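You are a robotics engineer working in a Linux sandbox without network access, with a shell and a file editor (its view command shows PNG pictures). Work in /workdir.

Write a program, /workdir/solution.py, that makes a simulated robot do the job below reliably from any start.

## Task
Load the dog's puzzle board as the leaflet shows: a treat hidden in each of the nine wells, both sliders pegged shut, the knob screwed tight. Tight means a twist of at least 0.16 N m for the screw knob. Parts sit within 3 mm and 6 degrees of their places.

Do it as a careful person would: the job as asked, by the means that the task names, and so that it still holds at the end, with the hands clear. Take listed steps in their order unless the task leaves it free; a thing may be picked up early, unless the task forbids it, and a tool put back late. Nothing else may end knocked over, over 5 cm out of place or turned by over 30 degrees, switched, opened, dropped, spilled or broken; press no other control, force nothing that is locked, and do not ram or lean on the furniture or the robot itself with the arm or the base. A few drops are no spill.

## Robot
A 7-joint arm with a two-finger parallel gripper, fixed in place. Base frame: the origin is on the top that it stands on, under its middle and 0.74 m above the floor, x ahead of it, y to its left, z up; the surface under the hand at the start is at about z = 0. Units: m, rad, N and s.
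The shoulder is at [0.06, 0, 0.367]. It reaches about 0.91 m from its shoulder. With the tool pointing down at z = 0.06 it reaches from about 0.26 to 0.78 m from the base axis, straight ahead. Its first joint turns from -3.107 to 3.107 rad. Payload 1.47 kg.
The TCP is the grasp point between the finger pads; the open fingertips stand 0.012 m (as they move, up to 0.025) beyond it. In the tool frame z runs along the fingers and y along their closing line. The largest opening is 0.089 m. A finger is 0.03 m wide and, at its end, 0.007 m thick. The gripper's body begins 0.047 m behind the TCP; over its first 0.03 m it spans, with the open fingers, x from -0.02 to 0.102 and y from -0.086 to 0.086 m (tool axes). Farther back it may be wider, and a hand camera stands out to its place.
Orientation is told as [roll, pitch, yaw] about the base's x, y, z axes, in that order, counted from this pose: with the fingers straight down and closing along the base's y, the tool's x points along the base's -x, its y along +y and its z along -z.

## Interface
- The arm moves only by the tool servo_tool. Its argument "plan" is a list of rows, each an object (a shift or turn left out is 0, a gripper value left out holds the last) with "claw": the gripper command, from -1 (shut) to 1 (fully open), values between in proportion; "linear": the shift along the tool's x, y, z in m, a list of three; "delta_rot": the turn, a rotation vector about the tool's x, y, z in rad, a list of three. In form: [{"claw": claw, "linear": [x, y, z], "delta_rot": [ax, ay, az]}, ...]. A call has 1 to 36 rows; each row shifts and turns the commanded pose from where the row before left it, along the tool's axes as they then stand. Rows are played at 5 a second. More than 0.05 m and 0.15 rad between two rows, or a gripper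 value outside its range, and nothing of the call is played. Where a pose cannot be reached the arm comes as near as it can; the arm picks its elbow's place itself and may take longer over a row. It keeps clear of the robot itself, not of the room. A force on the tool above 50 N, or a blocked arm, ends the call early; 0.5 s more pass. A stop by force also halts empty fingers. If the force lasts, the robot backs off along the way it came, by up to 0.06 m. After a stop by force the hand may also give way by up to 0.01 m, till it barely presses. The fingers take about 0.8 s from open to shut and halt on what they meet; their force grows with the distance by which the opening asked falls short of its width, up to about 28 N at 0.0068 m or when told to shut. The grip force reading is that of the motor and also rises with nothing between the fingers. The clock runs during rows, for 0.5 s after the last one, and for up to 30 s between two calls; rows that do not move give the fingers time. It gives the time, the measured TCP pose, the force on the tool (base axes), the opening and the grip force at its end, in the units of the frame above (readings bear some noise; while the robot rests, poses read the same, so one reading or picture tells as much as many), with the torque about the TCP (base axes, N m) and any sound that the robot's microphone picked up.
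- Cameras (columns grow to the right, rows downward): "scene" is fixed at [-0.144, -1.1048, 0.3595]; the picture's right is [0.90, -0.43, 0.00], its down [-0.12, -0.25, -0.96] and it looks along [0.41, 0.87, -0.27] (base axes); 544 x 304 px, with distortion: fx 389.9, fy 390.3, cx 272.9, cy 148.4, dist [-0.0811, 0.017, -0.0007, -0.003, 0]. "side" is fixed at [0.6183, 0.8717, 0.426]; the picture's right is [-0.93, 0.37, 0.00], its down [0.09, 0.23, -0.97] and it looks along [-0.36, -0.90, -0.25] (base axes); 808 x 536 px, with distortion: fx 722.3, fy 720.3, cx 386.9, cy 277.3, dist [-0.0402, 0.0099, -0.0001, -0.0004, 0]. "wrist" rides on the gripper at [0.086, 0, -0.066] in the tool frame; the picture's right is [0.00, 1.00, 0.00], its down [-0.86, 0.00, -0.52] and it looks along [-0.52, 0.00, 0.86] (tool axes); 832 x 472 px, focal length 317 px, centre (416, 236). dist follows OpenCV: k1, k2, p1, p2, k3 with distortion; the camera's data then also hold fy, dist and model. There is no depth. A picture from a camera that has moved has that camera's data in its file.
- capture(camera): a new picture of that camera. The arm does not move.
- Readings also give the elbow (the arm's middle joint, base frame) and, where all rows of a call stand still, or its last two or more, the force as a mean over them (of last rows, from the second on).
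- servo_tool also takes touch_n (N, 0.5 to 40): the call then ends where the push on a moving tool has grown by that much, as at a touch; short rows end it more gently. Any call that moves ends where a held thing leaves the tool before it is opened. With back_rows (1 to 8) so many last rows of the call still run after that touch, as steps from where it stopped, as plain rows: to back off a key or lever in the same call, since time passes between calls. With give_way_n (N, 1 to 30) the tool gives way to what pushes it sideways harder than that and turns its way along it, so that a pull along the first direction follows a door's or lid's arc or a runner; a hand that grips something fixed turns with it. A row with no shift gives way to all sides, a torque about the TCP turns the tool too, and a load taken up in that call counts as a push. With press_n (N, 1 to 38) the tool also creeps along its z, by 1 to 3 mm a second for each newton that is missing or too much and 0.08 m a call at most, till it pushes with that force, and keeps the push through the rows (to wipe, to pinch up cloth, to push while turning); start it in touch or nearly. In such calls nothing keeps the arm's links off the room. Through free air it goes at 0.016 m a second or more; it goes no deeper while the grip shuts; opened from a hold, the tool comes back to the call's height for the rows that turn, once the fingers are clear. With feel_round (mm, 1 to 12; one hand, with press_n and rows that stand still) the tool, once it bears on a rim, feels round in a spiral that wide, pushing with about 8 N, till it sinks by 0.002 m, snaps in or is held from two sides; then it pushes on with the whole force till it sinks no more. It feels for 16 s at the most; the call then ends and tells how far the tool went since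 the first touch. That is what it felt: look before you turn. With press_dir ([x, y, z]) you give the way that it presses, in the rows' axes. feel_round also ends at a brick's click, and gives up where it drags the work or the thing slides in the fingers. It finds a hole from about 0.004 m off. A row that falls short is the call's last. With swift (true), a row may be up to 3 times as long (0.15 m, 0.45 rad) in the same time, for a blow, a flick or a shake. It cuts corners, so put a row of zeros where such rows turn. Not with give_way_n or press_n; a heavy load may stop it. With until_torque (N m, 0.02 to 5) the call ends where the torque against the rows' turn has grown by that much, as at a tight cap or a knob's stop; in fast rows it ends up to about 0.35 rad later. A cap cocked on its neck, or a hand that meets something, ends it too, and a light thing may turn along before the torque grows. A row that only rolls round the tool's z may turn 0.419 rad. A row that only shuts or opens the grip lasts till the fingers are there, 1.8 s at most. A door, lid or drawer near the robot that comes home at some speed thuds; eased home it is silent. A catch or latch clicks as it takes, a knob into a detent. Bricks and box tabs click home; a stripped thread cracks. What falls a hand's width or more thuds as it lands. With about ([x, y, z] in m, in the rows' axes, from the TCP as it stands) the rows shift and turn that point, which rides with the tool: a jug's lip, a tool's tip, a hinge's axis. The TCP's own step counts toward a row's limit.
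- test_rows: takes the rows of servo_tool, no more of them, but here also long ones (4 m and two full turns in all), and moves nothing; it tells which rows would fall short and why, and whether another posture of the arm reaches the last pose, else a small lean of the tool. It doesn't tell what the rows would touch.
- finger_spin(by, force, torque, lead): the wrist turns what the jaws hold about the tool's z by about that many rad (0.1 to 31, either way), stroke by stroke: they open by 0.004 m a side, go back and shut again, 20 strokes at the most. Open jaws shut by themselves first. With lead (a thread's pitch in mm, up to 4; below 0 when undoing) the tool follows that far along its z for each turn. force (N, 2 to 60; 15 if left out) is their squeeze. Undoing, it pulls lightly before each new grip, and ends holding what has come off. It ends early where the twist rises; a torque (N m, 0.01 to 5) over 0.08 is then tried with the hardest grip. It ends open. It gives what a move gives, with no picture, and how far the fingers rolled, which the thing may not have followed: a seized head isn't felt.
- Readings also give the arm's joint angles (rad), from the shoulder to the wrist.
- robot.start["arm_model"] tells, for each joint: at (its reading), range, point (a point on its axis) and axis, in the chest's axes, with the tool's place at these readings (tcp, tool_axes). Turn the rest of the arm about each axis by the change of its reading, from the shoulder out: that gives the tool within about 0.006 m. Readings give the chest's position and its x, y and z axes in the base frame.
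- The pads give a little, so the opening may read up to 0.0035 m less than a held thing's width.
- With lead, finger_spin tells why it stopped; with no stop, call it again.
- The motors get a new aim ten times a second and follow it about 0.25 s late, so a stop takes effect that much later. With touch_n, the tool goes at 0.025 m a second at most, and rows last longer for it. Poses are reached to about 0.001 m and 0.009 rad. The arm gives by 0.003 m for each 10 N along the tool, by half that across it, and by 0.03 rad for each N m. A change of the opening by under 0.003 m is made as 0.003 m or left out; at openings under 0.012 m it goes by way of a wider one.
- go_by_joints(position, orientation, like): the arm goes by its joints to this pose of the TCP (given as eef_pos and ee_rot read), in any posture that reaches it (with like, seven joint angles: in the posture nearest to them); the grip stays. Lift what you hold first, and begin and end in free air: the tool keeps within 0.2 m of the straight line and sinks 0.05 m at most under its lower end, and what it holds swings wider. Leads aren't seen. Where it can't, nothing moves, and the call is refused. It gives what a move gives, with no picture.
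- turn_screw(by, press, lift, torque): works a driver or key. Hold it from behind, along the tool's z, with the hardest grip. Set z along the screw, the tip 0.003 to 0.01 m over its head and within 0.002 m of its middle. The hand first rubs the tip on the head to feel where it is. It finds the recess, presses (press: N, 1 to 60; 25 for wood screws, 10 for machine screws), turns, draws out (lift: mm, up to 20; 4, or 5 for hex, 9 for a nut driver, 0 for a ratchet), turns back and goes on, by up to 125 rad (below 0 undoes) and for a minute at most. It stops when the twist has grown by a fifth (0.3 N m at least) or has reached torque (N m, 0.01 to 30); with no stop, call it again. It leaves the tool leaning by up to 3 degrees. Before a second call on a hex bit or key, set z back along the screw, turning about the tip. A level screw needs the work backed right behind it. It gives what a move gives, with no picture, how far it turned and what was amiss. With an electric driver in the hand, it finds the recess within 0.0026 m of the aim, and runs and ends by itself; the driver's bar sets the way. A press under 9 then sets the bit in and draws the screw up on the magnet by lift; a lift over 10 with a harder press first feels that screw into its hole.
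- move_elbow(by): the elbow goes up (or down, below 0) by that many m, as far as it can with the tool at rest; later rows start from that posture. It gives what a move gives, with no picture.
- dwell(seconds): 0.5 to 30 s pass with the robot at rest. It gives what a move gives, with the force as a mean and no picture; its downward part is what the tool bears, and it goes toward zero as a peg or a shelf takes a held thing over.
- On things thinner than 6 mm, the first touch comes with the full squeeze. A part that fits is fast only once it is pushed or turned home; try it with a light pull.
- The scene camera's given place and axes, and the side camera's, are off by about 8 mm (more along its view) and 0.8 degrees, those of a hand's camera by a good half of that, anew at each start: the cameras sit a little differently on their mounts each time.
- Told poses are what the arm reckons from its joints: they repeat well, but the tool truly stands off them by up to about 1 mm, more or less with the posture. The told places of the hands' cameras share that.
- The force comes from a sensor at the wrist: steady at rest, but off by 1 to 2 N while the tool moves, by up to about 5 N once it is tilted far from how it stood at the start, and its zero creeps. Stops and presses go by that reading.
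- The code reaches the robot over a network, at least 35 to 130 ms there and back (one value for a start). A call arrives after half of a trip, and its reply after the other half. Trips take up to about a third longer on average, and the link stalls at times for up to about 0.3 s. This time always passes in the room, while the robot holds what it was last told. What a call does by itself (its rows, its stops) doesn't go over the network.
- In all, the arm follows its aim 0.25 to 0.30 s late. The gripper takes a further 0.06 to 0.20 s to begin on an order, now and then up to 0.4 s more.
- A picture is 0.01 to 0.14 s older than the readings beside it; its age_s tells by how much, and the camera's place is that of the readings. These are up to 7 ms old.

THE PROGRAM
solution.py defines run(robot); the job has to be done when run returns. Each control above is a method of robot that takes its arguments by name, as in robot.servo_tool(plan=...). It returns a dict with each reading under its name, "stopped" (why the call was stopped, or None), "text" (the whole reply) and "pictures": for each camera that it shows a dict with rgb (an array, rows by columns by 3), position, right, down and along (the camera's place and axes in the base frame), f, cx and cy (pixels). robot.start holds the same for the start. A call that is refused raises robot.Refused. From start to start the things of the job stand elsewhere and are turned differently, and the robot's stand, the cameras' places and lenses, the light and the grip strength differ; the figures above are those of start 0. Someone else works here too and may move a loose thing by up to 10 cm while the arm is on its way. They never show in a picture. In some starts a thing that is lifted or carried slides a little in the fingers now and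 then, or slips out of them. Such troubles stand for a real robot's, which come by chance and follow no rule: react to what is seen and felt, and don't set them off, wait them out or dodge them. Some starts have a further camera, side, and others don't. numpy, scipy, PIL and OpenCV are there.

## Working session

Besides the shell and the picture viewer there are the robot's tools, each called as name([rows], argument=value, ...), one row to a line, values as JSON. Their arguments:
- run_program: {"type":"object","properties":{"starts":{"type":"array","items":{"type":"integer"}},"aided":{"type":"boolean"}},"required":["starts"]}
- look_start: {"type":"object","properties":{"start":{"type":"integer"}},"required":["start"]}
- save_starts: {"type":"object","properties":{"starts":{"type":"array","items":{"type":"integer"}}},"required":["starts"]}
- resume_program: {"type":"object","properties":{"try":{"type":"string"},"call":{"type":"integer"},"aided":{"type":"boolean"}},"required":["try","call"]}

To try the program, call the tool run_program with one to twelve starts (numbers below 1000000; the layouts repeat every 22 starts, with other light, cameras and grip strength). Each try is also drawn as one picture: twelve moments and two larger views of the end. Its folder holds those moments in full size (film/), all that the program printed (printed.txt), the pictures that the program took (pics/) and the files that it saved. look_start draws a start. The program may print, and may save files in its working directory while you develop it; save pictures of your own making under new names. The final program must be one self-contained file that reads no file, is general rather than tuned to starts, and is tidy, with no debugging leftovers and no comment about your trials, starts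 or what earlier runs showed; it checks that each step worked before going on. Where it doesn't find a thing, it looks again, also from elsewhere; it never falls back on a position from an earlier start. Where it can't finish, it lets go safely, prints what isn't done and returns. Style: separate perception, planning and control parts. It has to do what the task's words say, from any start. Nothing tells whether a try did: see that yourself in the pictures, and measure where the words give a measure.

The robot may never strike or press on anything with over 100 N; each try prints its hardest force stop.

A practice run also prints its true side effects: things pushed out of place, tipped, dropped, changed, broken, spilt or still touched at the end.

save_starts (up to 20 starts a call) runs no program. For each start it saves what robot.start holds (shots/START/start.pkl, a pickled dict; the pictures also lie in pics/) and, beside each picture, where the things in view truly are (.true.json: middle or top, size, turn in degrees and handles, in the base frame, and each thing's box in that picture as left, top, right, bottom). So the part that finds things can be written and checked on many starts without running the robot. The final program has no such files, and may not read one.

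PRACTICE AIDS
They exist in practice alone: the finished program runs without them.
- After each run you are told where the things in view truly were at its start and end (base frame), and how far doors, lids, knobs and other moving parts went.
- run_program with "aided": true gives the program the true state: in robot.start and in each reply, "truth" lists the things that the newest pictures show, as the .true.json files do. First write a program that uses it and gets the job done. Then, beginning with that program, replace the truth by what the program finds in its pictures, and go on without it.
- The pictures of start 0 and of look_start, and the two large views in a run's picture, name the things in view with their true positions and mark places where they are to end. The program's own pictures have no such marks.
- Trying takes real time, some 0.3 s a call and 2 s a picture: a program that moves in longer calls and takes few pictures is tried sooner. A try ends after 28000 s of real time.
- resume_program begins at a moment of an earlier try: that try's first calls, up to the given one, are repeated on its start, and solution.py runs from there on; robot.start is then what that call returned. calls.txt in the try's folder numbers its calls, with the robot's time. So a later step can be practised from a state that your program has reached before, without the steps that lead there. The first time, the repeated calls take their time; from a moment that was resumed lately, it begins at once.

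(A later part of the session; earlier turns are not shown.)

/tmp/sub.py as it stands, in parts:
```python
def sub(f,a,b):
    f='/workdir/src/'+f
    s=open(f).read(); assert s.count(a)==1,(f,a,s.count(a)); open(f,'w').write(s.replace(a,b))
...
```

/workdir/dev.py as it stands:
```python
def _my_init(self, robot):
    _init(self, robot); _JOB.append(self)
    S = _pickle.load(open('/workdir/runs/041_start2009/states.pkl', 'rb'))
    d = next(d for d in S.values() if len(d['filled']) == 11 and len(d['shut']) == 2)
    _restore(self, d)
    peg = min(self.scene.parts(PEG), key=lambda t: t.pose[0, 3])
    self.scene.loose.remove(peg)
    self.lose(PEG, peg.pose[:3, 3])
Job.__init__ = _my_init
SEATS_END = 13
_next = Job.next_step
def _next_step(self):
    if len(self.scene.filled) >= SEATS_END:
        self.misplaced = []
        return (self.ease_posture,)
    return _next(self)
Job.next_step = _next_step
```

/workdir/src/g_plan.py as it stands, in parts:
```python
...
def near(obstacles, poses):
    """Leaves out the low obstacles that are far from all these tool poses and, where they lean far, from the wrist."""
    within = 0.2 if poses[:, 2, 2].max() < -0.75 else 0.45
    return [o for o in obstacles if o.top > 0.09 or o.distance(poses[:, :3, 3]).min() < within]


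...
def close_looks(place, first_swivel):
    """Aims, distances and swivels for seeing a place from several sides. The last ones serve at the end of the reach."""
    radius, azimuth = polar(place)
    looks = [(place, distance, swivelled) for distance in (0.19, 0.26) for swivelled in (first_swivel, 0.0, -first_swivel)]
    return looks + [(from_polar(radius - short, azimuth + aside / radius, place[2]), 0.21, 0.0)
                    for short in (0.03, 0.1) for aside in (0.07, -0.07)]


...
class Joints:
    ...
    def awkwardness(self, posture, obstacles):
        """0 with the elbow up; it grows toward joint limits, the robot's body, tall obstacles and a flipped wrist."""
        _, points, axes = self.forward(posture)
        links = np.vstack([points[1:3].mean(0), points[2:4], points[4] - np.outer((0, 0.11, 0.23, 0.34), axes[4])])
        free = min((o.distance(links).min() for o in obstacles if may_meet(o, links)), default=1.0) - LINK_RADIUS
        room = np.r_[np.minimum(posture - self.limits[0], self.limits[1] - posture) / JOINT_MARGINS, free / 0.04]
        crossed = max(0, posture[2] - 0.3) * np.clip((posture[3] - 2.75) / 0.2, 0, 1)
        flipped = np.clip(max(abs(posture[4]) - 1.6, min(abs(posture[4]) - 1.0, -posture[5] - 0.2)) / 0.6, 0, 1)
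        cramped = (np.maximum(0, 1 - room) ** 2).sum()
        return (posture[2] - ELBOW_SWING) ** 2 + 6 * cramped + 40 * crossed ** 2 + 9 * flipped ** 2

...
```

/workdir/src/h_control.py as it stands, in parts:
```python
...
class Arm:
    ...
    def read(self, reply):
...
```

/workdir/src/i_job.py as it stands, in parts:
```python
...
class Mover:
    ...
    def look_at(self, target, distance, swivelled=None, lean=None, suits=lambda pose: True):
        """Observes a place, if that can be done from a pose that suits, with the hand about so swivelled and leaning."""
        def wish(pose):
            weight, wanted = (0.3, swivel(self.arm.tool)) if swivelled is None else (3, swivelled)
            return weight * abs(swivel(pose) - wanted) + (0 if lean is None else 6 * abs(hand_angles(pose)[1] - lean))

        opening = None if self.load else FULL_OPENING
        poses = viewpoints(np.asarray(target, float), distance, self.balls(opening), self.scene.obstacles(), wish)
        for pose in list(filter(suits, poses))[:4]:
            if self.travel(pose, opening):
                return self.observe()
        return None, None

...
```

resume_program(try="040_start2009", call=240, aided=true)

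```text
start 2009: the program ran to its end; ended at 532 s after 114 calls; force stops 0; side effects: none; picture: runs/043_start2009/film.png
truly, at the start (base frame, m): puzzle board middle [0.349, -0.311, 0.031], turned -4.0 degrees; liver treat middle [0.007, -0.45, 0.012], turned -25.0 degrees; liver treat middle [0.051, -0.46, 0.012], turned -8.0 degrees; liver treat middle [0.096, -0.471, 0.012], turned -14.0 degrees; liver treat middle [0.017, -0.405, 0.012], turned -20.0 degrees; liver treat middle [0.062, -0.416, 0.012], turned -3.0 degrees; liver treat middle [0.107, -0.427, 0.012], turned -9.0 degrees; liver treat middle [0.028, -0.36, 0.012], turned -15.0 degrees; liver treat middle [0.073, -0.371, 0.012], turned -21.0 degrees; liver treat middle [0.118, -0.382, 0.012], turned -4.0 degrees; cover cup middle [0.575, -0.1, 0.024], turned 83.0 degrees; cover cup middle [0.644, -0.063, 0.024], turned 104.0 degrees; cover cup middle [0.724, -0.117, 0.024], turned 121.0 degrees; bone block middle [0.605, -0.269, 0.013], turned 0.0 degrees; bone block middle [0.69, -0.282, 0.013], turned -7.0 degrees; slider lid middle [0.577, -0.449, 0.016], turned -6.0 degrees
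truly, at the end (base frame, m): puzzle board middle [0.349, -0.311, 0.031], turned -4.0 degrees; liver treat middle [0.388, -0.382, 0.018], turned 42.0 degrees; liver treat middle [0.302, -0.375, 0.018], turned 25.0 degrees; liver treat middle [0.314, -0.313, 0.026], turned 41.0 degrees; liver treat middle [0.385, -0.316, 0.026], turned 40.0 degrees; liver treat middle [0.29, -0.24, 0.029], turned 25.0 degrees; liver treat middle [0.417, -0.249, 0.029], turned 56.0 degrees; liver treat middle [0.355, -0.245, 0.029], turned 56.0 degrees; cover cup middle [0.575, -0.1, 0.024], turned 83.0 degrees; cover cup middle [0.644, -0.063, 0.024], turned 104.0 degrees; cover cup middle [0.724, -0.117, 0.024], turned 121.0 degrees; bone block middle [0.605, -0.269, 0.013], turned 0.0 degrees; bone block middle [0.69, -0.282, 0.013], turned -7.0 degrees; slider lid middle [0.477, -0.288, 0.043], turned -94.0 degrees; locking peg middle [0.475, -0.323, 0.036], turned -114.0 degrees; slider lid middle [0.225, -0.27, 0.043], turned -4.0 degrees
[85 p14] Setback: the peg didn't go in.
[114 p19] Not done: bar, knob, block, block, cup, cup, cup, tightening the knob.
real 238 cpu 59
```

```bash
cd /workdir; cut -c1-200 runs/043_start2009/log.txt; grep -c leant runs/043_start2009/trace.txt
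```

```text
[0 p-1] fill ('peg', -0.126)
[13 p3]    stray peg [ 0.731 -0.472  0.008] tilt 90 [0.99 0.92]
[13 p3] fill ('peg', -0.126)
[17 p4]   take [ 0.731 -0.472  0.008] off 0.0 0 swivel/lean -0.22 0.52 [-0.49, 1.171, -0.15, 1.166, -0.026, 0.307, 0.332]
[20 p4]   gripped 0.0161 22.7 [0.893 0.206 0.279]
[28 p5]    held peg 0.0 0.85 [-0.17   0.043  0.434] [-0.254 -0.013 -0.146]
[30 p5]   set down [ 0.197 -0.49   0.007] 90 lean 0.52 -0.4185287349785724
[32 p5] fill ('peg', -0.126)
[35 p6]    seat peg [0.   0.24 0.   0.  ] [0. 0.]
[35 p6]    seat peg [0.   0.38 0.   0.  ] [0. 0.]
[46 p9]    stray peg [ 0.198 -0.489  0.009] tilt 90 [1.  0.9]
[46 p9] fill ('peg', -0.126)
[49 p10]   take [ 0.198 -0.489  0.009] off 0.0 0 swivel/lean 0.81 -0.52 [-0.869, 0.913, -0.318, 1.48, -0.08, 1.178, -0.642]
[52 p10]   gripped 0.0161 23.0 [ 0.318 -0.717  0.636]
[63 p11]    held peg 0.0 1.0 [-0.08  -0.044  0.399] [-0.061  0.229 -0.035]
[65 p11]   set down [-0.11  -0.409  0.001] 1 lean 1.0550019307657823 0.6613558807805342
[67 p11] fill ('peg', -0.126)
[71 p12]   take [-0.11 -0.41 -0.  ] off 0.9 0 swivel/lean 0.05 0.0 [-1.902, 0.339, -0.059, 2.346, 0.058, 0.457, -0.096]
[74 p12]   gripped 0.0161 22.5 [-0.107 -0.222 -0.757]
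[79 p13]    held peg 0.0 0.88 [ 1.094 -0.21   0.532] [ 0.085  0.086 -0.006]
[79 p13]   aim [ 0.35 -0.31 -0.  ] -3.97 swivel -0.04 [-1.098, 0.086, 0.017, 2.695, -0.003, 0.365, 0.04]
[81 p13]   down [ 0.271 -0.355 16.675] True [0.  0.  0.7]
[82 p13]   down [ 0.171 -0.555 16.375] True [0.4 0.1 1.2]
[84 p14]    held peg 0.22 1.0 [-6.559  0.188 -0.891] [6.909 6.992 0.202]
[85 p14] Setback: the peg didn't go in.
[85 p14] fill ('peg', -0.126)
[88 p15]    held peg 0.0 0.9 [-0.073 -0.128 -0.062] [ 0.046 -0.089 -0.475]
[88 p15]   aim [ 0.349 -0.311 -0.001] -3.99 swivel 2.06 [-1.114, 0.133, -0.023, 2.608, 0.314, 0.513, -2.389]
[90 p15]   down [-0.07  -0.027 16.111] True [-0.3  0.1  0.5]
[91 p15]   down [-0.27  -0.427  1.011] False [0.2 2.2 5.7]
[94 p16]    seat peg [ 0.95  1.    1.   -0.12] [0.2   0.384]
[94 p16] fill ('peg', 0.126)
[97 p17]   take [ 0.75  -0.457 -0.   ] off 0.7 0 swivel/lean -0.03 0.6 [-0.449, 1.251, -0.23, 0.976, 0.375, 0.342, -0.154]
[100 p17]   gripped 0.0157 23.3 [ 0.612 -0.371 -0.647]
[106 p18]    held peg 0.0 0.93 [-0.256 -0.245 -0.104] [ 0.117 -0.2   -0.323]
[106 p18]   aim [ 0.35  -0.311 -0.   ] -3.96 swivel 2.44 [-0.744, 0.908, -0.099, 1.321, 0.386, 1.459, -2.738]
[108 p18]   down [ 0.234 -0.703  0.092] False [-0.4  0.8  5.5]
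[111 p19]    seat peg [ 0.8   1.    1.   -0.61] [-0.124 -0.565]
[111 p19] ease_posture
[114 p19] Not done: bar, knob, block, block, cup, cup, cup, tightening the knob.
0
```

```bash
cd /workdir; : > dev.py; for f in src/*.py; do awk -v f=$f 'length($0)>120 && $0 !~ /#DBG$/ {print f":"NR": "$0}' $f; done; cat > /tmp/p6.py <<'E'
exec(open('/tmp/sub.py').read())
f='g_plan.py'
sub(f, '''"""Leaves out the low obstacles that are far from all these tool poses and, where they lean far, from the wrist."""''', '''"""Leaves out the low obstacles that are far from all these tool poses; a leaning hand brings the wrist low."""''')
sub(f, '''"""Aims, distances and swivels for seeing a place from several sides. The last ones serve at the end of the reach."""''', '''"""Aims, distances and swivels for seeing a place from several sides. The last ones serve at full stretch."""''')
sub(f, '''    looks = [(place, distance, swivelled) for distance in (0.19, 0.26) for swivelled in (first_swivel, 0.0, -first_swivel)]
''', '''    looks = list(itertools.product([place], (0.19, 0.26), (first_swivel, 0.0, -first_swivel)))
''')
sub(f, '''"""0 with the elbow up; it grows toward joint limits, the robot's body, tall obstacles and a flipped wrist."""''', '''"""0 with the elbow up; it grows toward the joints' limits, the robot's body, obstacles and a flipped wrist."""''')
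sub('i_job.py', '''"""Observes a place, if that can be done from a pose that suits, with the hand about so swivelled and leaning."""''', '''"""Observes a place, if a pose that suits allows, with the hand about so swivelled and leaning."""''')
E
python3 /tmp/p6.py; tools/build.sh final; python3 /tmp/lint.py; tools/build.sh; cp -r src /tmp/src_044
```

```text
src/g_plan.py:135:     """Aims, distances and swivels for seeing a place from several sides. The last ones serve at the end of the reach."""
src/g_plan.py:137:     looks = [(place, distance, swivelled) for distance in (0.19, 0.26) for swivelled in (first_swivel, 0.0, -first_swivel)]
src/i_job.py:128:         """Observes a place, if that can be done from a pose that suits, with the hand about so swivelled and leaning."""
2578 solution.py
once: []
attrs: set()
Counter({115: 50, 120: 7})
2674 solution.py
```

run_program(starts=[2011,2012,2013,2014,2015,2016,2017,2018,2019,2020,2021,2031], aided=true)

```text
start 2011: the program ran to its end; ended at 962 s after 660 calls; force stops 0; side effects: none; picture: runs/044_start2011/film.png
truly, at the start (base frame, m): puzzle board middle [0.465, 0.128, 0.031], turned -135.0 degrees; liver treat middle [0.691, 0.408, 0.012], turned -171.0 degrees; liver treat middle [0.648, 0.392, 0.012], turned -154.0 degrees; liver treat middle [0.605, 0.376, 0.012], turned -160.0 degrees; liver treat middle [0.707, 0.365, 0.012], turned -166.0 degrees; liver treat middle [0.664, 0.349, 0.012], turned -149.0 degrees; liver treat middle [0.621, 0.333, 0.012], turned -155.0 degrees; liver treat middle [0.723, 0.321, 0.012], turned -161.0 degrees; liver treat middle [0.68, 0.305, 0.012], turned -167.0 degrees; liver treat middle [0.637, 0.289, 0.012], turned -150.0 degrees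; cover cup middle [0.403, -0.113, 0.024], turned -46.0 degrees; cover cup middle [0.343, -0.155, 0.024], turned -33.0 degrees; cover cup middle [0.37, -0.275, 0.024], turned -23.0 degrees; bone block middle [0.338, -0.06, 0.013], turned -147.0 degrees; bone block middle [0.275, -0.115, 0.013], turned -152.0 degrees; slider lid middle [0.288, 0.019, 0.016], turned -141.0 degrees
truly, at the end (base frame, m): puzzle board middle [0.464, 0.127, 0.031], turned -135.0 degrees; liver treat middle [0.511, 0.082, 0.029], turned 120.0 degrees; liver treat middle [0.383, 0.143, 0.018], turned 121.0 degrees; liver treat middle [0.486, 0.155, 0.026], turned -166.0 degrees; liver treat middle [0.555, 0.127, 0.029], turned -105.0 degrees; liver treat middle [0.446, 0.208, 0.018], turned 151.0 degrees; liver treat middle [0.397, 0.015, 0.016], turned -178.0 degrees; liver treat middle [0.467, 0.036, 0.029], turned -74.0 degrees; liver treat middle [0.436, 0.104, 0.026], turned -166.0 degrees; liver treat middle [0.574, 0.196, 0.016], turned -135.0 degrees; cover cup middle [0.403, -0.113, 0.024], turned -46.0 degrees; cover cup middle [0.343, -0.155, 0.024], turned -33.0 degrees; cover cup middle [0.37, -0.275, 0.024], turned -23.0 degrees; bone block middle [0.338, -0.06, 0.013], turned -147.0 degrees; bone block middle [0.275, -0.115, 0.013], turned -152.0 degrees; slider lid middle [0.574, 0.195, 0.043], turned 135.0 degrees
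[142 p28] Setback: the treat wasn't seen where it had been.
[342 p61] Setback: the knob isn't in its place.
[548 p108] Setback: no knob is in sight.
[576 p115] Setback: the knob wasn't seen where it had been.
[582 p117] Setback: the knob wasn't seen where it had been.
[588 p119] Setback: the knob wasn't seen where it had been.
[594 p121] Setback: the knob wasn't seen where it had been.
[600 p123] Setback: the knob wasn't seen where it had been.
[660 p138] Not done: knob, block, block, cup, cup, cup, tightening the knob, the last look.
real 956 cpu 121

start 2012: the program ran to its end; ended at 1012 s after 611 calls; force stops 0; side effects: none; picture: runs/044_start2012/film.png
truly, at the start (base frame, m): puzzle board middle [0.293, -0.042, 0.031], turned -83.0 degrees; liver treat middle [0.161, 0.311, 0.012], turned -120.0 degrees; liver treat middle [0.146, 0.267, 0.012], turned -103.0 degrees; liver treat middle [0.131, 0.224, 0.012], turned -109.0 degrees; liver treat middle [0.204, 0.296, 0.012], turned -115.0 degrees; liver treat middle [0.189, 0.252, 0.012], turned -98.0 degrees; liver treat middle [0.174, 0.209, 0.012], turned -104.0 degrees; liver treat middle [0.248, 0.281, 0.012], turned -110.0 degrees; liver treat middle [0.233, 0.237, 0.012], turned -116.0 degrees; liver treat middle [0.218, 0.194, 0.012], turned -99.0 degrees; cover cup middle [0.349, -0.282, 0.024], turned -16.0 degrees; cover cup middle [0.489, -0.295, 0.024], turned -24.0 degrees; cover cup middle [0.472, -0.441, 0.024], turned -6.0 degrees; bone block middle [0.276, -0.309, 0.013], turned -102.0 degrees; bone block middle [0.268, -0.417, 0.013], turned -86.0 degrees; slider lid middle [0.094, -0.177, 0.016], turned -79.0 degrees
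truly, at the end (base frame, m): puzzle board middle [0.291, -0.042, 0.031], turned -83.0 degrees; liver treat middle [0.292, -0.078, 0.026], turned 158.0 degrees; liver treat middle [0.336, -0.164, 0.016], turned 97.0 degrees; liver treat middle [0.304, 0.087, 0.016], turned -159.0 degrees; liver treat middle [0.23, -0.095, 0.018], turned 157.0 degrees; liver treat middle [0.357, -0.034, 0.029], turned 157.0 degrees; liver treat middle [0.218, -0.005, 0.018], turned 172.0 degrees; liver treat middle [0.283, -0.006, 0.026], turned 174.0 degrees; liver treat middle [0.349, 0.029, 0.029], turned -158.0 degrees; cover cup middle [0.357, -0.033, 0.05], turned 28.0 degrees; cover cup middle [0.365, -0.097, 0.05], turned 0.0 degrees; cover cup middle [0.349, 0.03, 0.05], turned 50.0 degrees; bone block middle [0.219, -0.006, 0.042], turned -83.0 degrees; bone block middle [0.23, -0.095, 0.042], turned -83.0 degrees; slider lid middle [0.338, -0.163, 0.043], turned 7.0 degrees; locking peg middle [0.305, -0.167, 0.036], turned 90.0 degrees
[101 p18] Setback: the treat lies otherwise than it seemed.
[165 p28] Setback: the treat lies otherwise than it seemed.
[413 p56] Setback: the knob didn't get tight.
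[611 p74] Done: the board is loaded.
real 1320 cpu 61

start 2013: the program ran to its end; ended at 940 s after 648 calls; force stops 1, the hardest at 50 N; side effects: none; picture: runs/044_start2013/film.png
truly, at the start (base frame, m): puzzle board middle [0.247, -0.174, 0.031], turned -90.0 degrees; liver treat middle [0.222, 0.185, 0.012], turned -113.0 degrees; liver treat middle [0.213, 0.14, 0.012], turned -96.0 degrees; liver treat middle [0.203, 0.095, 0.012], turned -102.0 degrees; liver treat middle [0.267, 0.175, 0.012], turned -108.0 degrees; liver treat middle [0.258, 0.13, 0.012], turned -91.0 degrees; liver treat middle [0.248, 0.085, 0.012], turned -97.0 degrees; liver treat middle [0.312, 0.166, 0.012], turned -103.0 degrees; liver treat middle [0.303, 0.121, 0.012], turned -109.0 degrees; liver treat middle [0.293, 0.076, 0.012], turned -92.0 degrees; cover cup middle [0.352, -0.376, 0.024], turned -7.0 degrees; cover cup middle [0.347, -0.472, 0.024], turned -10.0 degrees; cover cup middle [0.438, -0.512, 0.024], turned 29.0 degrees; bone block middle [0.286, -0.392, 0.013], turned -88.0 degrees; bone block middle [0.284, -0.5, 0.013], turned -95.0 degrees; slider lid middle [0.079, -0.32, 0.016], turned -123.0 degrees
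truly, at the end (base frame, m): puzzle board middle [0.241, -0.175, 0.031], turned -90.0 degrees; liver treat middle [0.272, -0.3, 0.016], turned 89.0 degrees; liver treat middle [0.307, -0.175, 0.029], turned 150.0 degrees; liver treat middle [0.307, -0.111, 0.029], turned -135.0 degrees; liver treat middle [0.236, -0.21, 0.026], turned 136.0 degrees; liver treat middle [0.173, -0.22, 0.018], turned -150.0 degrees; liver treat middle [0.173, -0.13, 0.018], turned -136.0 degrees; liver treat middle [0.271, -0.049, 0.016], turned -106.0 degrees; liver treat middle [0.308, -0.239, 0.029], turned 150.0 degrees; liver treat middle [0.237, -0.14, 0.026], turned -134.0 degrees; cover cup middle [0.352, -0.376, 0.024], turned -7.0 degrees; cover cup middle [0.347, -0.472, 0.024], turned -10.0 degrees; cover cup middle [0.438, -0.512, 0.024], turned 29.0 degrees; bone block middle [0.286, -0.392, 0.013], turned -88.0 degrees; bone block middle [0.284, -0.5, 0.013], turned -95.0 degrees; slider lid middle [0.273, -0.301, 0.043], turned 1.0 degrees
[34 p8] Setback: the board didn't stay in one place.
[76 p19] Setback: the treat lies otherwise than it seemed.
[112 p27] Setback: the treat lies otherwise than it seemed.
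[416 p78] Setback: the bar isn't in its place.
[465 p86] Setback: the knob isn't in its place.
[517 p98] Setback: the jaws didn't close on the knob.
[528 p99] Setback: the knob doesn't come free.
[538 p100] Setback: the jaws didn't close on the knob.
[648 p114] Not done: knob, block, block, cup, cup, cup, tightening the knob, the last look.
real 983 cpu 109

start 2014: the program ran to its end; ended at 904 s after 554 calls; force stops 0; side effects: none; picture: runs/044_start2014/film.png
truly, at the start (base frame, m): puzzle board middle [0.252, -0.25, 0.031], turned -103.0 degrees; liver treat middle [0.183, 0.093, 0.012], turned -89.0 degrees; liver treat middle [0.193, 0.048, 0.012], turned -72.0 degrees; liver treat middle [0.203, 0.003, 0.012], turned -78.0 degrees; liver treat middle [0.228, 0.103, 0.012], turned -84.0 degrees; liver treat middle [0.238, 0.058, 0.012], turned -67.0 degrees; liver treat middle [0.248, 0.013, 0.012], turned -73.0 degrees; liver treat middle [0.273, 0.113, 0.012], turned -79.0 degrees; liver treat middle [0.283, 0.068, 0.012], turned -85.0 degrees; liver treat middle [0.293, 0.023, 0.012], turned -68.0 degrees; cover cup middle [0.39, -0.476, 0.024], turned 3.0 degrees; cover cup middle [0.376, -0.568, 0.024], turned 1.0 degrees; cover cup middle [0.402, -0.673, 0.024], turned -7.0 degrees; bone block middle [0.282, -0.48, 0.013], turned -86.0 degrees; bone block middle [0.286, -0.603, 0.013], turned -92.0 degrees; slider lid middle [0.193, -0.498, 0.016], turned -81.0 degrees
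truly, at the end (base frame, m): puzzle board middle [0.252, -0.25, 0.031], turned -103.0 degrees; liver treat middle [0.301, -0.327, 0.029], turned -133.0 degrees; liver treat middle [0.331, -0.203, 0.029], turned -118.0 degrees; liver treat middle [0.317, -0.266, 0.029], turned -134.0 degrees; liver treat middle [0.177, -0.277, 0.018], turned -163.0 degrees; liver treat middle [0.31, -0.138, 0.016], turned -124.0 degrees; liver treat middle [0.257, -0.214, 0.026], turned -132.0 degrees; liver treat middle [0.196, -0.19, 0.018], turned -148.0 degrees; liver treat middle [0.253, -0.38, 0.016], turned 167.0 degrees; liver treat middle [0.239, -0.284, 0.026], turned -149.0 degrees; cover cup middle [0.317, -0.265, 0.05], turned 10.0 degrees; cover cup middle [0.331, -0.202, 0.05], turned 15.0 degrees; cover cup middle [0.302, -0.327, 0.05], turned 70.0 degrees; bone block middle [0.176, -0.277, 0.042], turned -103.0 degrees; bone block middle [0.196, -0.19, 0.042], turned -104.0 degrees; slider lid middle [0.254, -0.379, 0.043], turned -13.0 degrees
[51 p12] Setback: the treat lies otherwise than it seemed.
[222 p41] Setback: the slider wasn't seen where it had been.
[554 p75] Done: the board is loaded.
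real 1166 cpu 58

start 2015: the program ran to its end; ended at 1030 s after 691 calls; force stops 0; side effects: none; picture: runs/044_start2015/film.png
truly, at the start (base frame, m): puzzle board middle [0.27, -0.076, 0.031], turned -84.0 degrees; liver treat middle [0.208, 0.321, 0.012], turned -132.0 degrees; liver treat middle [0.184, 0.282, 0.012], turned -115.0 degrees; liver treat middle [0.161, 0.243, 0.012], turned -121.0 degrees; liver treat middle [0.248, 0.297, 0.012], turned -127.0 degrees; liver treat middle [0.224, 0.258, 0.012], turned -110.0 degrees; liver treat middle [0.2, 0.219, 0.012], turned -116.0 degrees; liver treat middle [0.287, 0.273, 0.012], turned -122.0 degrees; liver treat middle [0.263, 0.234, 0.012], turned -128.0 degrees; liver treat middle [0.239, 0.195, 0.012], turned -111.0 degrees; cover cup middle [0.353, -0.293, 0.024], turned -14.0 degrees; cover cup middle [0.422, -0.298, 0.024], turned -6.0 degrees; cover cup middle [0.375, -0.467, 0.024], turned 19.0 degrees; bone block middle [0.268, -0.307, 0.013], turned -90.0 degrees; bone block middle [0.277, -0.407, 0.013], turned -104.0 degrees; slider lid middle [0.162, -0.288, 0.016], turned -86.0 degrees
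truly, at the end (base frame, m): puzzle board middle [0.265, -0.074, 0.031], turned -84.0 degrees; liver treat middle [0.201, -0.125, 0.018], turned 141.0 degrees; liver treat middle [0.307, -0.196, 0.016], turned 96.0 degrees; liver treat middle [0.323, -0.004, 0.029], turned -174.0 degrees; liver treat middle [0.256, -0.039, 0.026], turned 171.0 degrees; liver treat middle [0.33, -0.068, 0.029], turned -99.0 degrees; liver treat middle [0.192, -0.036, 0.018], turned 174.0 degrees; liver treat middle [0.264, -0.111, 0.026], turned 155.0 degrees; liver treat middle [0.281, 0.054, 0.016], turned -174.0 degrees; liver treat middle [0.337, -0.132, 0.029], turned 155.0 degrees; cover cup middle [0.331, -0.067, 0.05], turned 19.0 degrees; cover cup middle [0.337, -0.131, 0.05], turned 4.0 degrees; cover cup middle [0.324, -0.003, 0.05], turned 87.0 degrees; bone block middle [0.201, -0.126, 0.042], turned -84.0 degrees; bone block middle [0.192, -0.037, 0.042], turned -85.0 degrees; slider lid middle [0.309, -0.196, 0.043], turned 6.0 degrees
[139 p25] Setback: the treat wasn't seen where it had been.
[352 p55] Setback: the knob's thread didn't catch.
[438 p61] Setback: the knob didn't get tight.
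[487 p62] Setback: the knob didn't get tight.
[691 p80] Done: the board is loaded.
real 1393 cpu 58

start 2016: the program ran to its end; ended at 956 s after 602 calls; force stops 0; side effects: none; picture: runs/044_start2016/film.png
truly, at the start (base frame, m): puzzle board middle [0.381, -0.283, 0.031], turned -2.0 degrees; liver treat middle [0.068, -0.443, 0.012], turned 21.0 degrees; liver treat middle [0.106, -0.418, 0.012], turned 38.0 degrees; liver treat middle [0.145, -0.394, 0.012], turned 32.0 degrees; liver treat middle [0.043, -0.404, 0.012], turned 26.0 degrees; liver treat middle [0.082, -0.379, 0.012], turned 43.0 degrees; liver treat middle [0.121, -0.355, 0.012], turned 37.0 degrees; liver treat middle [0.019, -0.365, 0.012], turned 31.0 degrees; liver treat middle [0.057, -0.34, 0.012], turned 25.0 degrees; liver treat middle [0.096, -0.316, 0.012], turned 42.0 degrees; cover cup middle [0.555, -0.124, 0.024], turned 99.0 degrees; cover cup middle [0.634, -0.195, 0.024], turned 104.0 degrees; cover cup middle [0.735, -0.106, 0.024], turned 83.0 degrees; bone block middle [0.61, -0.263, 0.013], turned 11.0 degrees; bone block middle [0.711, -0.266, 0.013], turned 7.0 degrees; slider lid middle [0.594, -0.355, 0.016], turned 22.0 degrees
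truly, at the end (base frame, m): puzzle board middle [0.381, -0.282, 0.031], turned -2.0 degrees; liver treat middle [0.256, -0.249, 0.016], turned 88.0 degrees; liver treat middle [0.417, -0.287, 0.026], turned 59.0 degrees; liver treat middle [0.507, -0.256, 0.016], turned 58.0 degrees; liver treat middle [0.345, -0.285, 0.026], turned 44.0 degrees; liver treat middle [0.446, -0.218, 0.029], turned 59.0 degrees; liver treat middle [0.333, -0.348, 0.018], turned 43.0 degrees; liver treat middle [0.384, -0.216, 0.029], turned 59.0 degrees; liver treat middle [0.423, -0.351, 0.018], turned 44.0 degrees; liver treat middle [0.32, -0.214, 0.029], turned 29.0 degrees; cover cup middle [0.383, -0.216, 0.05], turned 84.0 degrees; cover cup middle [0.319, -0.214, 0.05], turned 73.0 degrees; cover cup middle [0.447, -0.218, 0.05], turned 66.0 degrees; bone block middle [0.333, -0.349, 0.042], turned -2.0 degrees; bone block middle [0.424, -0.352, 0.042], turned -2.0 degrees; slider lid middle [0.256, -0.246, 0.043], turned -2.0 degrees
[100 p21] Setback: the treat lies otherwise than it seemed.
[120 p25] Setback: the treat lies otherwise than it seemed.
[602 p76] Done: the board is loaded.
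real 1279 cpu 57

start 2017: the program ran to its end; ended at 898 s after 570 calls; force stops 0; side effects: none; picture: runs/044_start2017/film.png
truly, at the start (base frame, m): puzzle board middle [0.318, -0.148, 0.031], turned -95.0 degrees; liver treat middle [0.171, 0.173, 0.012], turned -71.0 degrees; liver treat middle [0.193, 0.133, 0.012], turned -54.0 degrees; liver treat middle [0.216, 0.093, 0.012], turned -60.0 degrees; liver treat middle [0.211, 0.195, 0.012], turned -66.0 degrees; liver treat middle [0.233, 0.155, 0.012], turned -49.0 degrees; liver treat middle [0.256, 0.115, 0.012], turned -55.0 degrees; liver treat middle [0.251, 0.218, 0.012], turned -61.0 degrees; liver treat middle [0.273, 0.178, 0.012], turned -67.0 degrees; liver treat middle [0.296, 0.138, 0.012], turned -50.0 degrees; cover cup middle [0.439, -0.362, 0.024], turned -1.0 degrees; cover cup middle [0.355, -0.363, 0.024], turned -29.0 degrees; cover cup middle [0.425, -0.5, 0.024], turned 34.0 degrees; bone block middle [0.278, -0.381, 0.013], turned -98.0 degrees; bone block middle [0.284, -0.496, 0.013], turned -115.0 degrees; slider lid middle [0.107, -0.335, 0.016], turned -84.0 degrees
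truly, at the end (base frame, m): puzzle board middle [0.316, -0.148, 0.031], turned -95.0 degrees; liver treat middle [0.244, -0.187, 0.018], turned -141.0 degrees; liver treat middle [0.254, -0.098, 0.018], turned -110.0 degrees; liver treat middle [0.383, -0.155, 0.029], turned -141.0 degrees; liver treat middle [0.31, -0.184, 0.026], turned -125.0 degrees; liver treat middle [0.388, -0.091, 0.029], turned -141.0 degrees; liver treat middle [0.316, -0.112, 0.026], turned -110.0 degrees; liver treat middle [0.335, -0.276, 0.016], turned 174.0 degrees; liver treat middle [0.357, -0.025, 0.016], turned -94.0 degrees; cover cup middle [0.383, -0.154, 0.05], turned 27.0 degrees; cover cup middle [0.377, -0.218, 0.05], turned -2.0 degrees; cover cup middle [0.388, -0.091, 0.05], turned 61.0 degrees; bone block middle [0.244, -0.187, 0.042], turned -95.0 degrees; bone block middle [0.252, -0.097, 0.042], turned -95.0 degrees; slider lid middle [0.359, -0.026, 0.043], turned -5.0 degrees; locking peg middle [0.325, -0.022, 0.036], turned 103.0 degrees
[570 p73] Done: the board is loaded.
real 1203 cpu 54

start 2018: the program ran to its end; ended at 267 s after 222 calls; force stops 0; side effects: none; picture: runs/044_start2018/film.png
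truly, at the start (base frame, m): puzzle board middle [0.241, -0.252, 0.031], turned -78.0 degrees; liver treat middle [0.178, 0.119, 0.012], turned -99.0 degrees; liver treat middle [0.18, 0.073, 0.012], turned -82.0 degrees; liver treat middle [0.182, 0.027, 0.012], turned -88.0 degrees; liver treat middle [0.224, 0.121, 0.012], turned -94.0 degrees; liver treat middle [0.226, 0.075, 0.012], turned -77.0 degrees; liver treat middle [0.228, 0.029, 0.012], turned -83.0 degrees; liver treat middle [0.27, 0.123, 0.012], turned -89.0 degrees; liver treat middle [0.272, 0.077, 0.012], turned -95.0 degrees; liver treat middle [0.274, 0.031, 0.012], turned -78.0 degrees; cover cup middle [0.35, -0.486, 0.024], turned -23.0 degrees; cover cup middle [0.423, -0.587, 0.024], turned -17.0 degrees; cover cup middle [0.346, -0.65, 0.024], turned -4.0 degrees; bone block middle [0.278, -0.493, 0.013], turned -92.0 degrees; bone block middle [0.278, -0.605, 0.013], turned -88.0 degrees; slider lid middle [0.19, -0.491, 0.016], turned -84.0 degrees
truly, at the end (base frame, m): puzzle board middle [0.241, -0.252, 0.031], turned -78.0 degrees; liver treat middle [0.178, 0.119, 0.012], turned -99.0 degrees; liver treat middle [0.18, 0.073, 0.012], turned -82.0 degrees; liver treat middle [0.182, 0.027, 0.012], turned -88.0 degrees; liver treat middle [0.224, 0.121, 0.012], turned -94.0 degrees; liver treat middle [0.226, 0.075, 0.012], turned -77.0 degrees; liver treat middle [0.228, 0.029, 0.012], turned -83.0 degrees; liver treat middle [0.27, 0.123, 0.012], turned -89.0 degrees; liver treat middle [0.272, 0.077, 0.012], turned -95.0 degrees; liver treat middle [0.274, 0.031, 0.012], turned -78.0 degrees; cover cup middle [0.35, -0.486, 0.024], turned -23.0 degrees; cover cup middle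 [0.423, -0.587, 0.024], turned -17.0 degrees; cover cup middle [0.346, -0.65, 0.024], turned -4.0 degrees; bone block middle [0.278, -0.493, 0.013], turned -92.0 degrees; bone block middle [0.278, -0.605, 0.013], turned -88.0 degrees; slider lid middle [0.19, -0.491, 0.016], turned -84.0 degrees
[72 p20] Setback: no treat is in sight.
[122 p34] Setback: no treat is in sight.
[172 p48] Setback: no treat is in sight.
[219 p62] Setback: no treat is in sight.
[222 p62] Not done: treat under a slider, treat under a slider, treat under the bar, treat under the bar, trea
real 281 cpu 43

start 2019: the program ran to its end; ended at 1006 s after 637 calls; force stops 0; side effects: none; picture: runs/044_start2019/film.png
truly, at the start (base frame, m): puzzle board middle [0.252, -0.075, 0.031], turned -84.0 degrees; liver treat middle [0.177, 0.316, 0.012], turned -119.0 degrees; liver treat middle [0.163, 0.273, 0.012], turned -102.0 degrees; liver treat middle [0.148, 0.229, 0.012], turned -108.0 degrees; liver treat middle [0.221, 0.302, 0.012], turned -114.0 degrees; liver treat middle [0.206, 0.258, 0.012], turned -97.0 degrees; liver treat middle [0.192, 0.215, 0.012], turned -103.0 degrees; liver treat middle [0.264, 0.287, 0.012], turned -109.0 degrees; liver treat middle [0.25, 0.244, 0.012], turned -115.0 degrees; liver treat middle [0.235, 0.2, 0.012], turned -98.0 degrees; cover cup middle [0.422, -0.271, 0.024], turned -10.0 degrees; cover cup middle [0.342, -0.309, 0.024], turned 10.0 degrees; cover cup middle [0.458, -0.393, 0.024], turned 15.0 degrees; bone block middle [0.267, -0.297, 0.013], turned -101.0 degrees; bone block middle [0.27, -0.394, 0.013], turned -98.0 degrees; slider lid middle [0.163, -0.293, 0.016], turned -86.0 degrees
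truly, at the end (base frame, m): puzzle board middle [0.251, -0.074, 0.031], turned -84.0 degrees; liver treat middle [0.294, -0.197, 0.016], turned 142.0 degrees; liver treat middle [0.245, -0.039, 0.026], turned 171.0 degrees; liver treat middle [0.311, -0.004, 0.029], turned -174.0 degrees; liver treat middle [0.269, 0.054, 0.016], turned -158.0 degrees; liver treat middle [0.317, -0.069, 0.029], turned -100.0 degrees; liver treat middle [0.188, -0.125, 0.018], turned 141.0 degrees; liver treat middle [0.323, -0.132, 0.029], turned 155.0 degrees; liver treat middle [0.252, -0.111, 0.026], turned 156.0 degrees; liver treat middle [0.179, -0.036, 0.018], turned 156.0 degrees; cover cup middle [0.323, -0.131, 0.05], turned 8.0 degrees; cover cup middle [0.316, -0.068, 0.05], turned 42.0 degrees; cover cup middle [0.311, -0.004, 0.05], turned 63.0 degrees; bone block middle [0.179, -0.036, 0.042], turned -84.0 degrees; bone block middle [0.188, -0.125, 0.042], turned -84.0 degrees; slider lid middle [0.269, 0.054, 0.043], turned 6.0 degrees
[118 p22] Setback: the treat wasn't seen where it had been.
[442 p56] Setback: the knob didn't get tight.
[637 p74] Done: the board is loaded.
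real 1363 cpu 73

start 2020: the program ran to its end; ended at 904 s after 574 calls; force stops 0; side effects: none; picture: runs/044_start2020/film.png
truly, at the start (base frame, m): puzzle board middle [0.307, -0.168, 0.031], turned -78.0 degrees; liver treat middle [0.21, 0.231, 0.012], turned -114.0 degrees; liver treat middle [0.2, 0.186, 0.012], turned -97.0 degrees; liver treat middle [0.19, 0.141, 0.012], turned -103.0 degrees; liver treat middle [0.255, 0.221, 0.012], turned -109.0 degrees; liver treat middle [0.245, 0.176, 0.012], turned -92.0 degrees; liver treat middle [0.235, 0.131, 0.012], turned -98.0 degrees; liver treat middle [0.3, 0.211, 0.012], turned -104.0 degrees; liver treat middle [0.29, 0.166, 0.012], turned -110.0 degrees; liver treat middle [0.28, 0.121, 0.012], turned -93.0 degrees; cover cup middle [0.344, -0.398, 0.024], turned 3.0 degrees; cover cup middle [0.48, -0.441, 0.024], turned 2.0 degrees; cover cup middle [0.376, -0.469, 0.024], turned -35.0 degrees; bone block middle [0.268, -0.408, 0.013], turned -92.0 degrees; bone block middle [0.293, -0.491, 0.013], turned -80.0 degrees; slider lid middle [0.097, -0.276, 0.016], turned -59.0 degrees
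truly, at the end (base frame, m): puzzle board middle [0.307, -0.168, 0.031], turned -78.0 degrees; liver treat middle [0.31, -0.039, 0.016], turned 176.0 degrees; liver treat middle [0.386, -0.217, 0.029], turned -106.0 degrees; liver treat middle [0.372, -0.155, 0.029], turned -123.0 degrees; liver treat middle [0.364, -0.285, 0.016], turned 105.0 degrees; liver treat middle [0.251, -0.226, 0.018], turned -137.0 degrees; liver treat middle [0.358, -0.091, 0.029], turned -92.0 degrees; liver treat middle [0.296, -0.134, 0.026], turned 144.0 degrees; liver treat middle [0.31, -0.204, 0.026], turned 145.0 degrees; liver treat middle [0.231, -0.138, 0.018], turned -122.0 degrees; cover cup middle [0.386, -0.216, 0.05], turned 2.0 degrees; cover cup middle [0.372, -0.155, 0.05], turned 26.0 degrees; cover cup middle [0.358, -0.091, 0.05], turned 7.0 degrees; bone block middle [0.25, -0.226, 0.042], turned -78.0 degrees; bone block middle [0.231, -0.138, 0.042], turned -77.0 degrees; slider lid middle [0.365, -0.284, 0.043], turned 12.0 degrees
[140 p24] Setback: the fingers met something at the treat.
[574 p75] Done: the board is loaded.
real 1227 cpu 55

start 2021: the program ran to its end; ended at 939 s after 582 calls; force stops 0; side effects: none; picture: runs/044_start2021/film.png
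truly, at the start (base frame, m): puzzle board middle [0.306, -0.159, 0.031], turned -94.0 degrees; liver treat middle [0.199, 0.21, 0.012], turned -103.0 degrees; liver treat middle [0.197, 0.164, 0.012], turned -86.0 degrees; liver treat middle [0.195, 0.118, 0.012], turned -92.0 degrees; liver treat middle [0.245, 0.208, 0.012], turned -98.0 degrees; liver treat middle [0.243, 0.162, 0.012], turned -81.0 degrees; liver treat middle [0.241, 0.116, 0.012], turned -87.0 degrees; liver treat middle [0.291, 0.206, 0.012], turned -93.0 degrees; liver treat middle [0.289, 0.16, 0.012], turned -99.0 degrees; liver treat middle [0.287, 0.114, 0.012], turned -82.0 degrees; cover cup middle [0.465, -0.375, 0.024], turned 4.0 degrees; cover cup middle [0.395, -0.418, 0.024], turned 6.0 degrees; cover cup middle [0.467, -0.502, 0.024], turned -24.0 degrees; bone block middle [0.274, -0.376, 0.013], turned -89.0 degrees; bone block middle [0.282, -0.462, 0.013], turned -87.0 degrees; slider lid middle [0.122, -0.307, 0.016], turned -59.0 degrees
truly, at the end (base frame, m): puzzle board middle [0.305, -0.159, 0.031], turned -94.0 degrees; liver treat middle [0.304, -0.124, 0.026], turned 161.0 degrees; liver treat middle [0.372, -0.165, 0.029], turned -125.0 degrees; liver treat middle [0.326, -0.288, 0.016], turned 83.0 degrees; liver treat middle [0.367, -0.228, 0.029], turned -126.0 degrees; liver treat middle [0.234, -0.199, 0.018], turned -138.0 degrees; liver treat middle [0.345, -0.035, 0.016], turned -94.0 degrees; liver treat middle [0.299, -0.195, 0.026], turned -122.0 degrees; liver treat middle [0.241, -0.108, 0.018], turned -124.0 degrees; cover cup middle [0.371, -0.163, 0.05], turned 31.0 degrees; cover cup middle [0.366, -0.228, 0.05], turned 16.0 degrees;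 cover cup middle [0.376, -0.1, 0.05], turned 4.0 degrees; bone block middle [0.235, -0.199, 0.042], turned -94.0 degrees; bone block middle [0.241, -0.11, 0.042], turned -94.0 degrees; slider lid middle [0.327, -0.287, 0.043], turned -4.0 degrees; locking peg middle [0.312, -0.033, 0.036], turned 78.0 degrees
[56 p12] Setback: the treat lies otherwise than it seemed.
[137 p25] Setback: the treat lies otherwise than it seemed.
[164 p29] Setback: the jaws didn't close on the treat.
[582 p75] Done: the board is loaded.
real 1247 cpu 63

start 2031: the program ran to its end; ended at 694 s after 500 calls; force stops 0; side effects: none; picture: runs/044_start2031/film.png
truly, at the start (base frame, m): puzzle board middle [0.349, -0.311, 0.031], turned -4.0 degrees; liver treat middle [0.007, -0.45, 0.012], turned -25.0 degrees; liver treat middle [0.051, -0.46, 0.012], turned -8.0 degrees; liver treat middle [0.096, -0.471, 0.012], turned -14.0 degrees; liver treat middle [0.017, -0.405, 0.012], turned -20.0 degrees; liver treat middle [0.062, -0.416, 0.012], turned -3.0 degrees; liver treat middle [0.107, -0.427, 0.012], turned -9.0 degrees; liver treat middle [0.028, -0.36, 0.012], turned -15.0 degrees; liver treat middle [0.073, -0.371, 0.012], turned -21.0 degrees; liver treat middle [0.118, -0.382, 0.012], turned -4.0 degrees; cover cup middle [0.575, -0.1, 0.024], turned 83.0 degrees; cover cup middle [0.644, -0.063, 0.024], turned 104.0 degrees; cover cup middle [0.724, -0.117, 0.024], turned 121.0 degrees; bone block middle [0.605, -0.269, 0.013], turned 0.0 degrees; bone block middle [0.69, -0.282, 0.013], turned -7.0 degrees; slider lid middle [0.577, -0.449, 0.016], turned -6.0 degrees
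truly, at the end (base frame, m): puzzle board middle [0.337, -0.297, 0.031], turned -5.0 degrees; liver treat middle [0.376, -0.368, 0.018], turned 40.0 degrees; liver treat middle [0.214, -0.256, 0.016], turned 26.0 degrees; liver treat middle [0.301, -0.297, 0.026], turned 40.0 degrees; liver treat middle [0.372, -0.303, 0.026], turned 41.0 degrees; liver treat middle [0.287, -0.36, 0.018], turned 22.0 degrees; liver treat middle [0.465, -0.276, 0.016], turned 56.0 degrees; liver treat middle [0.279, -0.224, 0.029], turned 26.0 degrees; liver treat middle [0.406, -0.235, 0.029], turned 56.0 degrees; liver treat middle [0.343, -0.23, 0.029], turned 55.0 degrees; cover cup middle [0.575, -0.1, 0.024], turned 83.0 degrees; cover cup middle [0.644, -0.063, 0.024], turned 104.0 degrees; cover cup middle [0.724, -0.117, 0.024], turned 121.0 degrees; bone block middle [0.605, -0.269, 0.013], turned 0.0 degrees; bone block middle [0.69, -0.282, 0.013], turned -7.0 degrees; slider lid middle [0.465, -0.276, 0.043], turned -95.0 degrees
[358 p62] Setback: the knob isn't in its place.
[380 p67] Setback: the knob doesn't come free.
[390 p68] Setback: the knob doesn't come free.
[400 p69] Setback: the knob doesn't come free.
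[410 p70] Setback: the knob doesn't come free.
[416 p72] Setback: the knob wasn't seen where it had been.
[426 p73] Setback: the knob doesn't come free.
[436 p74] Setback: the knob doesn't come free.
[500 p85] Not done: knob, block, block, cup, cup, cup, tightening the knob, the last look.
real 808 cpu 59
```

```bash
cd /workdir; for s in 2011 2013 2031; do echo == $s; grep calibrated runs/044_start$s/log.txt; sed -n "/fill ('knob'/,/Setback: the knob isn't/p" runs/044_start$s/log.txt | head -28 | cut -c1-150; done; echo; head -8 runs/044_start2018/log.txt
```

```text
== 2011
[25 p6] calibrated [0.935 0.933 7.577] [0.98  1.    1.028] [1.161 0.492 0.674 0.649 0.701 0.45 ]
[302 p54] fill ('knob', 0.0)
[309 p55]   take [ 0.182 -0.221 -0.   ] off 0.8 0 swivel/lean -0.07 0.0 [-0.935, 0.058, -0.108, 2.998, 0.112, 0.086, -0.017]
[312 p55]   gripped 0.0293 28.1 [-0.077 -0.109  0.621]
[317 p56]    held knob 0.0 0.65 [-0.629 -0.14   0.478] [-0.068 -0.034  0.05 ]
[317 p56]   aim [ 0.465  0.127 -0.   ] -134.57 swivel 0.74 [0.415, 0.291, -0.099, 2.417, 0.08, 0.435, -0.801]
[319 p56]   down [-0.383 -0.037  0.213] False [-1.  -0.6  2.5]
[321 p56]   thread [ 0.  -0.1  0. ] stopped in row 8: the force on the tool changed by as much as was aske
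[323 p56]   thread [ 0.  -0.1  0. ] stopped in row 5: the force on the tool changed by as much as was aske
[327 p57]    seat knob [ 0.35  1.    0.72 -1.28] [1.242 1.703]
[327 p57]    seat knob [0.24 1.   0.73 0.42] [1.182 0.22 ]
[327 p57]    seat knob [ 0.35  1.    0.74 -0.99] [-0.074  0.117]
[327 p57]    seat knob [ 0.43  1.    0.79 -0.33] [ 1.056 -2.834]
[331 p58]    seat knob [ 0.39  1.    0.75 -0.09] [-1.631  1.367]
[331 p58]    seat knob [0.36 1.   0.75 0.27] [ 2.903 -2.168]
[331 p58]    seat knob [0.38 1.   0.78 0.16] [-0.755 -0.733]
[331 p58]    seat knob [0.48 1.   0.82 1.95] [ 0.859 -1.695]
[335 p59]    seat knob [ 0.31  1.    0.67 -0.75] [ 1.056 -1.956]
[335 p59]    seat knob [0.29 1.   0.68 0.32] [3.692 1.723]
[335 p59]    seat knob [0.   1.   0.68 0.  ] [0. 0.]
[335 p59]    seat knob [ 0.23  1.    0.71 -0.36] [2.339 1.572]
[339 p60]    seat knob [0.   1.   0.72 0.  ] [0. 0.]
[339 p60]    seat knob [ 0.43  1.    0.69 -0.98] [-0.596 -5.026]
[339 p60]    seat knob [0.25 1.   0.68 2.89] [0.068 0.326]
[339 p60]    seat knob [ 0.25  1.    0.7  -0.65] [-0.319 -2.311]
[342 p61]    seat knob [ 1.    1.    0.59 -2.33] [ 0.932 -0.748]
[342 p61]    seat knob [0.54 1.   0.55 1.07] [-4.471  1.956]
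[342 p61]    seat knob [0.48 1.   0.62 3.1 ] [ 4.703 -2.072]
[342 p61]    seat knob [0.   1.   0.37 0.  ] [0. 0.]
== 2013
[34 p8] calibrated [0.838 1.507 0.23 ] [1.055 1.    1.047] [2.36  0.602 3.723 1.08  1.816 1.871]
[63 p16] calibrated [0.851 1.521 0.092] [1.052 1.    1.045] [2.356 0.443 2.832 1.045 1.612 1.667]
[419 p79] fill ('knob', 0.0)
[422 p80]   take [ 0.373 -0.616 -0.   ] off 1.3 0 swivel/lean -0.03 0.0 [-0.944, 1.143, -0.284, 1.031, 0.311, 1.004, -0.106]
[425 p80]   gripped 0.0293 27.8 [-0.108 -0.185  0.62 ]
[429 p81]    held knob 0.0 0.95 [-0.198  0.264  0.676] [-0.107 -0.058 -0.096]
[429 p81]   aim [ 0.246 -0.175 -0.   ] -89.92 swivel 0.76 [-0.611, -0.143, -0.18, 3.014, -0.096, 0.272, -0.693]
[433 p81]   down [-0.853  0.287  0.179] True [-0.7 -0.1  0.9]
[435 p81]   thread [0.  0.  0.1] stopped in row 3: the force on the tool changed by as much as was aske
[437 p81]   thread [-0.9  0.  -0.4] stopped in row 6: the force on the tool changed by as much as was aske
[441 p82]    seat knob [0.28 1.   0.69 0.57] [ 2.341 -0.271]
[441 p82]    seat knob [0.46 1.   0.69 0.36] [-4.945  0.17 ]
[441 p82]    seat knob [ 0.41  1.    0.72 -3.89] [-0.1   -0.061]
[441 p82]    seat knob [0.49 1.   0.76 0.31] [-2.717 -0.104]
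[447 p83]    seat knob [ 0.42  1.    0.74 -2.45] [2.2   1.054]
[447 p83]    seat knob [ 0.33  1.    0.74 -0.66] [-2.449 -2.765]
[447 p83]    seat knob [ 0.39  1.    0.77 -0.85] [ 0.939 -0.321]
[447 p83]    seat knob [0.51 1.   0.8  1.54] [-0.437 -1.57 ]
[456 p84]    seat knob [ 0.32  1.    0.74 -2.15] [-2.469 -0.303]
[456 p84]    seat knob [0.35 1.   0.74 0.53] [ 2.019 -3.149]
[456 p84]    seat knob [ 0.41  1.    0.76 -1.03] [-0.003  0.894]
[456 p84]    seat knob [ 0.41  1.    0.79 -0.47] [ 0.568 -0.959]
[462 p85]    seat knob [0.32 1.   0.64 0.55] [-0.083 -2.791]
[462 p85]    seat knob [0.43 1.   0.66 0.27] [-3.309  2.824]
[462 p85]    seat knob [ 0.39  1.    0.67 -0.63] [-2.063 -1.118]
[462 p85]    seat knob [0.24 1.   0.66 0.07] [-1.213  2.05 ]
[465 p86]    seat knob [1.   1.   0.61 0.08] [-0.85  -1.117]
[465 p86]    seat knob [0.56 1.   0.57 0.41] [2.705 3.442]
[465 p86]    seat knob [0.94 1.   0.64 1.31] [-4.212 -4.605]
[465 p86]    seat knob [ 0.    1.    0.39 -0.  ] [0. 0.]
== 2031
[25 p6] calibrated [ 1.316  0.342 -6.159] [1.039 1.    0.997] [1.273 0.573 0.604 0.658 0.667 0.897]
[307 p53] fill ('knob', 0.0)
[310 p54]   take [ 0.787 -0.212 -0.   ] off 2.1 0 swivel/lean -0.01 0.26 [-0.239, 1.189, -0.087, 1.0, 0.113, 0.696, -0.045]
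[313 p54]   gripped 0.0296 21.3 [ 0.13  -0.736  0.068]
[319 p55]    held knob 0.0 1.0 [-0.082 -0.502  0.641] [-0.005 -0.043 -0.018]
[321 p55]   set down [ 0.25  -0.501 -0.001] 0 lean 0.2670005089812935 -0.32240868174830684
[323 p55] fill ('knob', 0.0)
[327 p56]   take [ 0.251 -0.5   -0.   ] off 1.0 0 swivel/lean -0.02 0.0 [-1.117, 0.63, -0.096, 1.965, 0.126, 0.553, -0.073]
[330 p56]   gripped 0.0296 21.0 [ 0.24  -0.063  0.237]
[335 p57]    held knob 0.17 0.52 [-0.046  0.383  1.362] [ 0.003 -0.008 -0.171]
[335 p57]   aim [ 0.35  -0.311 -0.001] -4.07 swivel 0.75 [-0.688, 0.307, -0.126, 2.4, 0.077, 0.438, -0.805]
[337 p57]   down [ 0.167 -0.474  0.105] True [ 0.7 -0.1 -0.1]
[339 p57]   thread [0. 0. 0.] stopped in row 6: the force on the tool changed by as much as was aske
[341 p57]   thread [0. 0. 0.] stopped in row 6: the force on the tool changed by as much as was aske
[345 p58]    seat knob [0.42 1.   0.68 0.28] [ 0.427 -2.551]
[345 p58]    seat knob [ 0.36  1.    0.7  -0.57] [-0.423  4.153]
[345 p58]    seat knob [0.48 1.   0.72 2.17] [ 0.381 -0.015]
[345 p58]    seat knob [ 0.58  1.    0.75 -0.54] [0.525 2.736]
[349 p59]    seat knob [ 0.43  1.    0.75 -0.97] [2.034 1.358]
[349 p59]    seat knob [0.39 1.   0.75 1.71] [-1.468  2.61 ]
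[349 p59]    seat knob [ 0.43  1.    0.78 -3.7 ] [0.876 0.518]
[349 p59]    seat knob [0.45 1.   0.8  1.43] [-0.544  1.155]
[352 p60]    seat knob [0.55 1.   0.68 2.3 ] [-0.676  0.634]
[352 p60]    seat knob [ 0.31  1.    0.64 -0.29] [0.993 2.616]
[352 p60]    seat knob [ 0.52  1.    0.66 -0.25] [-0.221 -0.624]
[352 p60]    seat knob [0.59 1.   0.69 0.3 ] [-3.031 -1.75 ]
[355 p61]    seat knob [ 0.4   1.    0.69 -0.37] [ 0.842 -1.923]
[355 p61]    seat knob [ 0.31  1.    0.69 -0.59] [2.922 3.891]
[355 p61]    seat knob [ 0.48  1.    0.73 -1.09] [2.    0.889]

[0 p-1] survey
[19 p5] calibrated [-0.734 -0.681  1.181] [1.074 1.    0.909] [0.892 0.348 0.492 0.395 0.33 ]
[23 p6] loose [3, 2, 0, 2, 2, 1, 0]
[23 p6] fill ('treat under a slider', -0.126)
[26 p7]    well 0.0 0.0
[26 p7]    well 0.1 0.0
[26 p7]    well 0.0 0.0
[26 p7]    well 0.0 0.0
```

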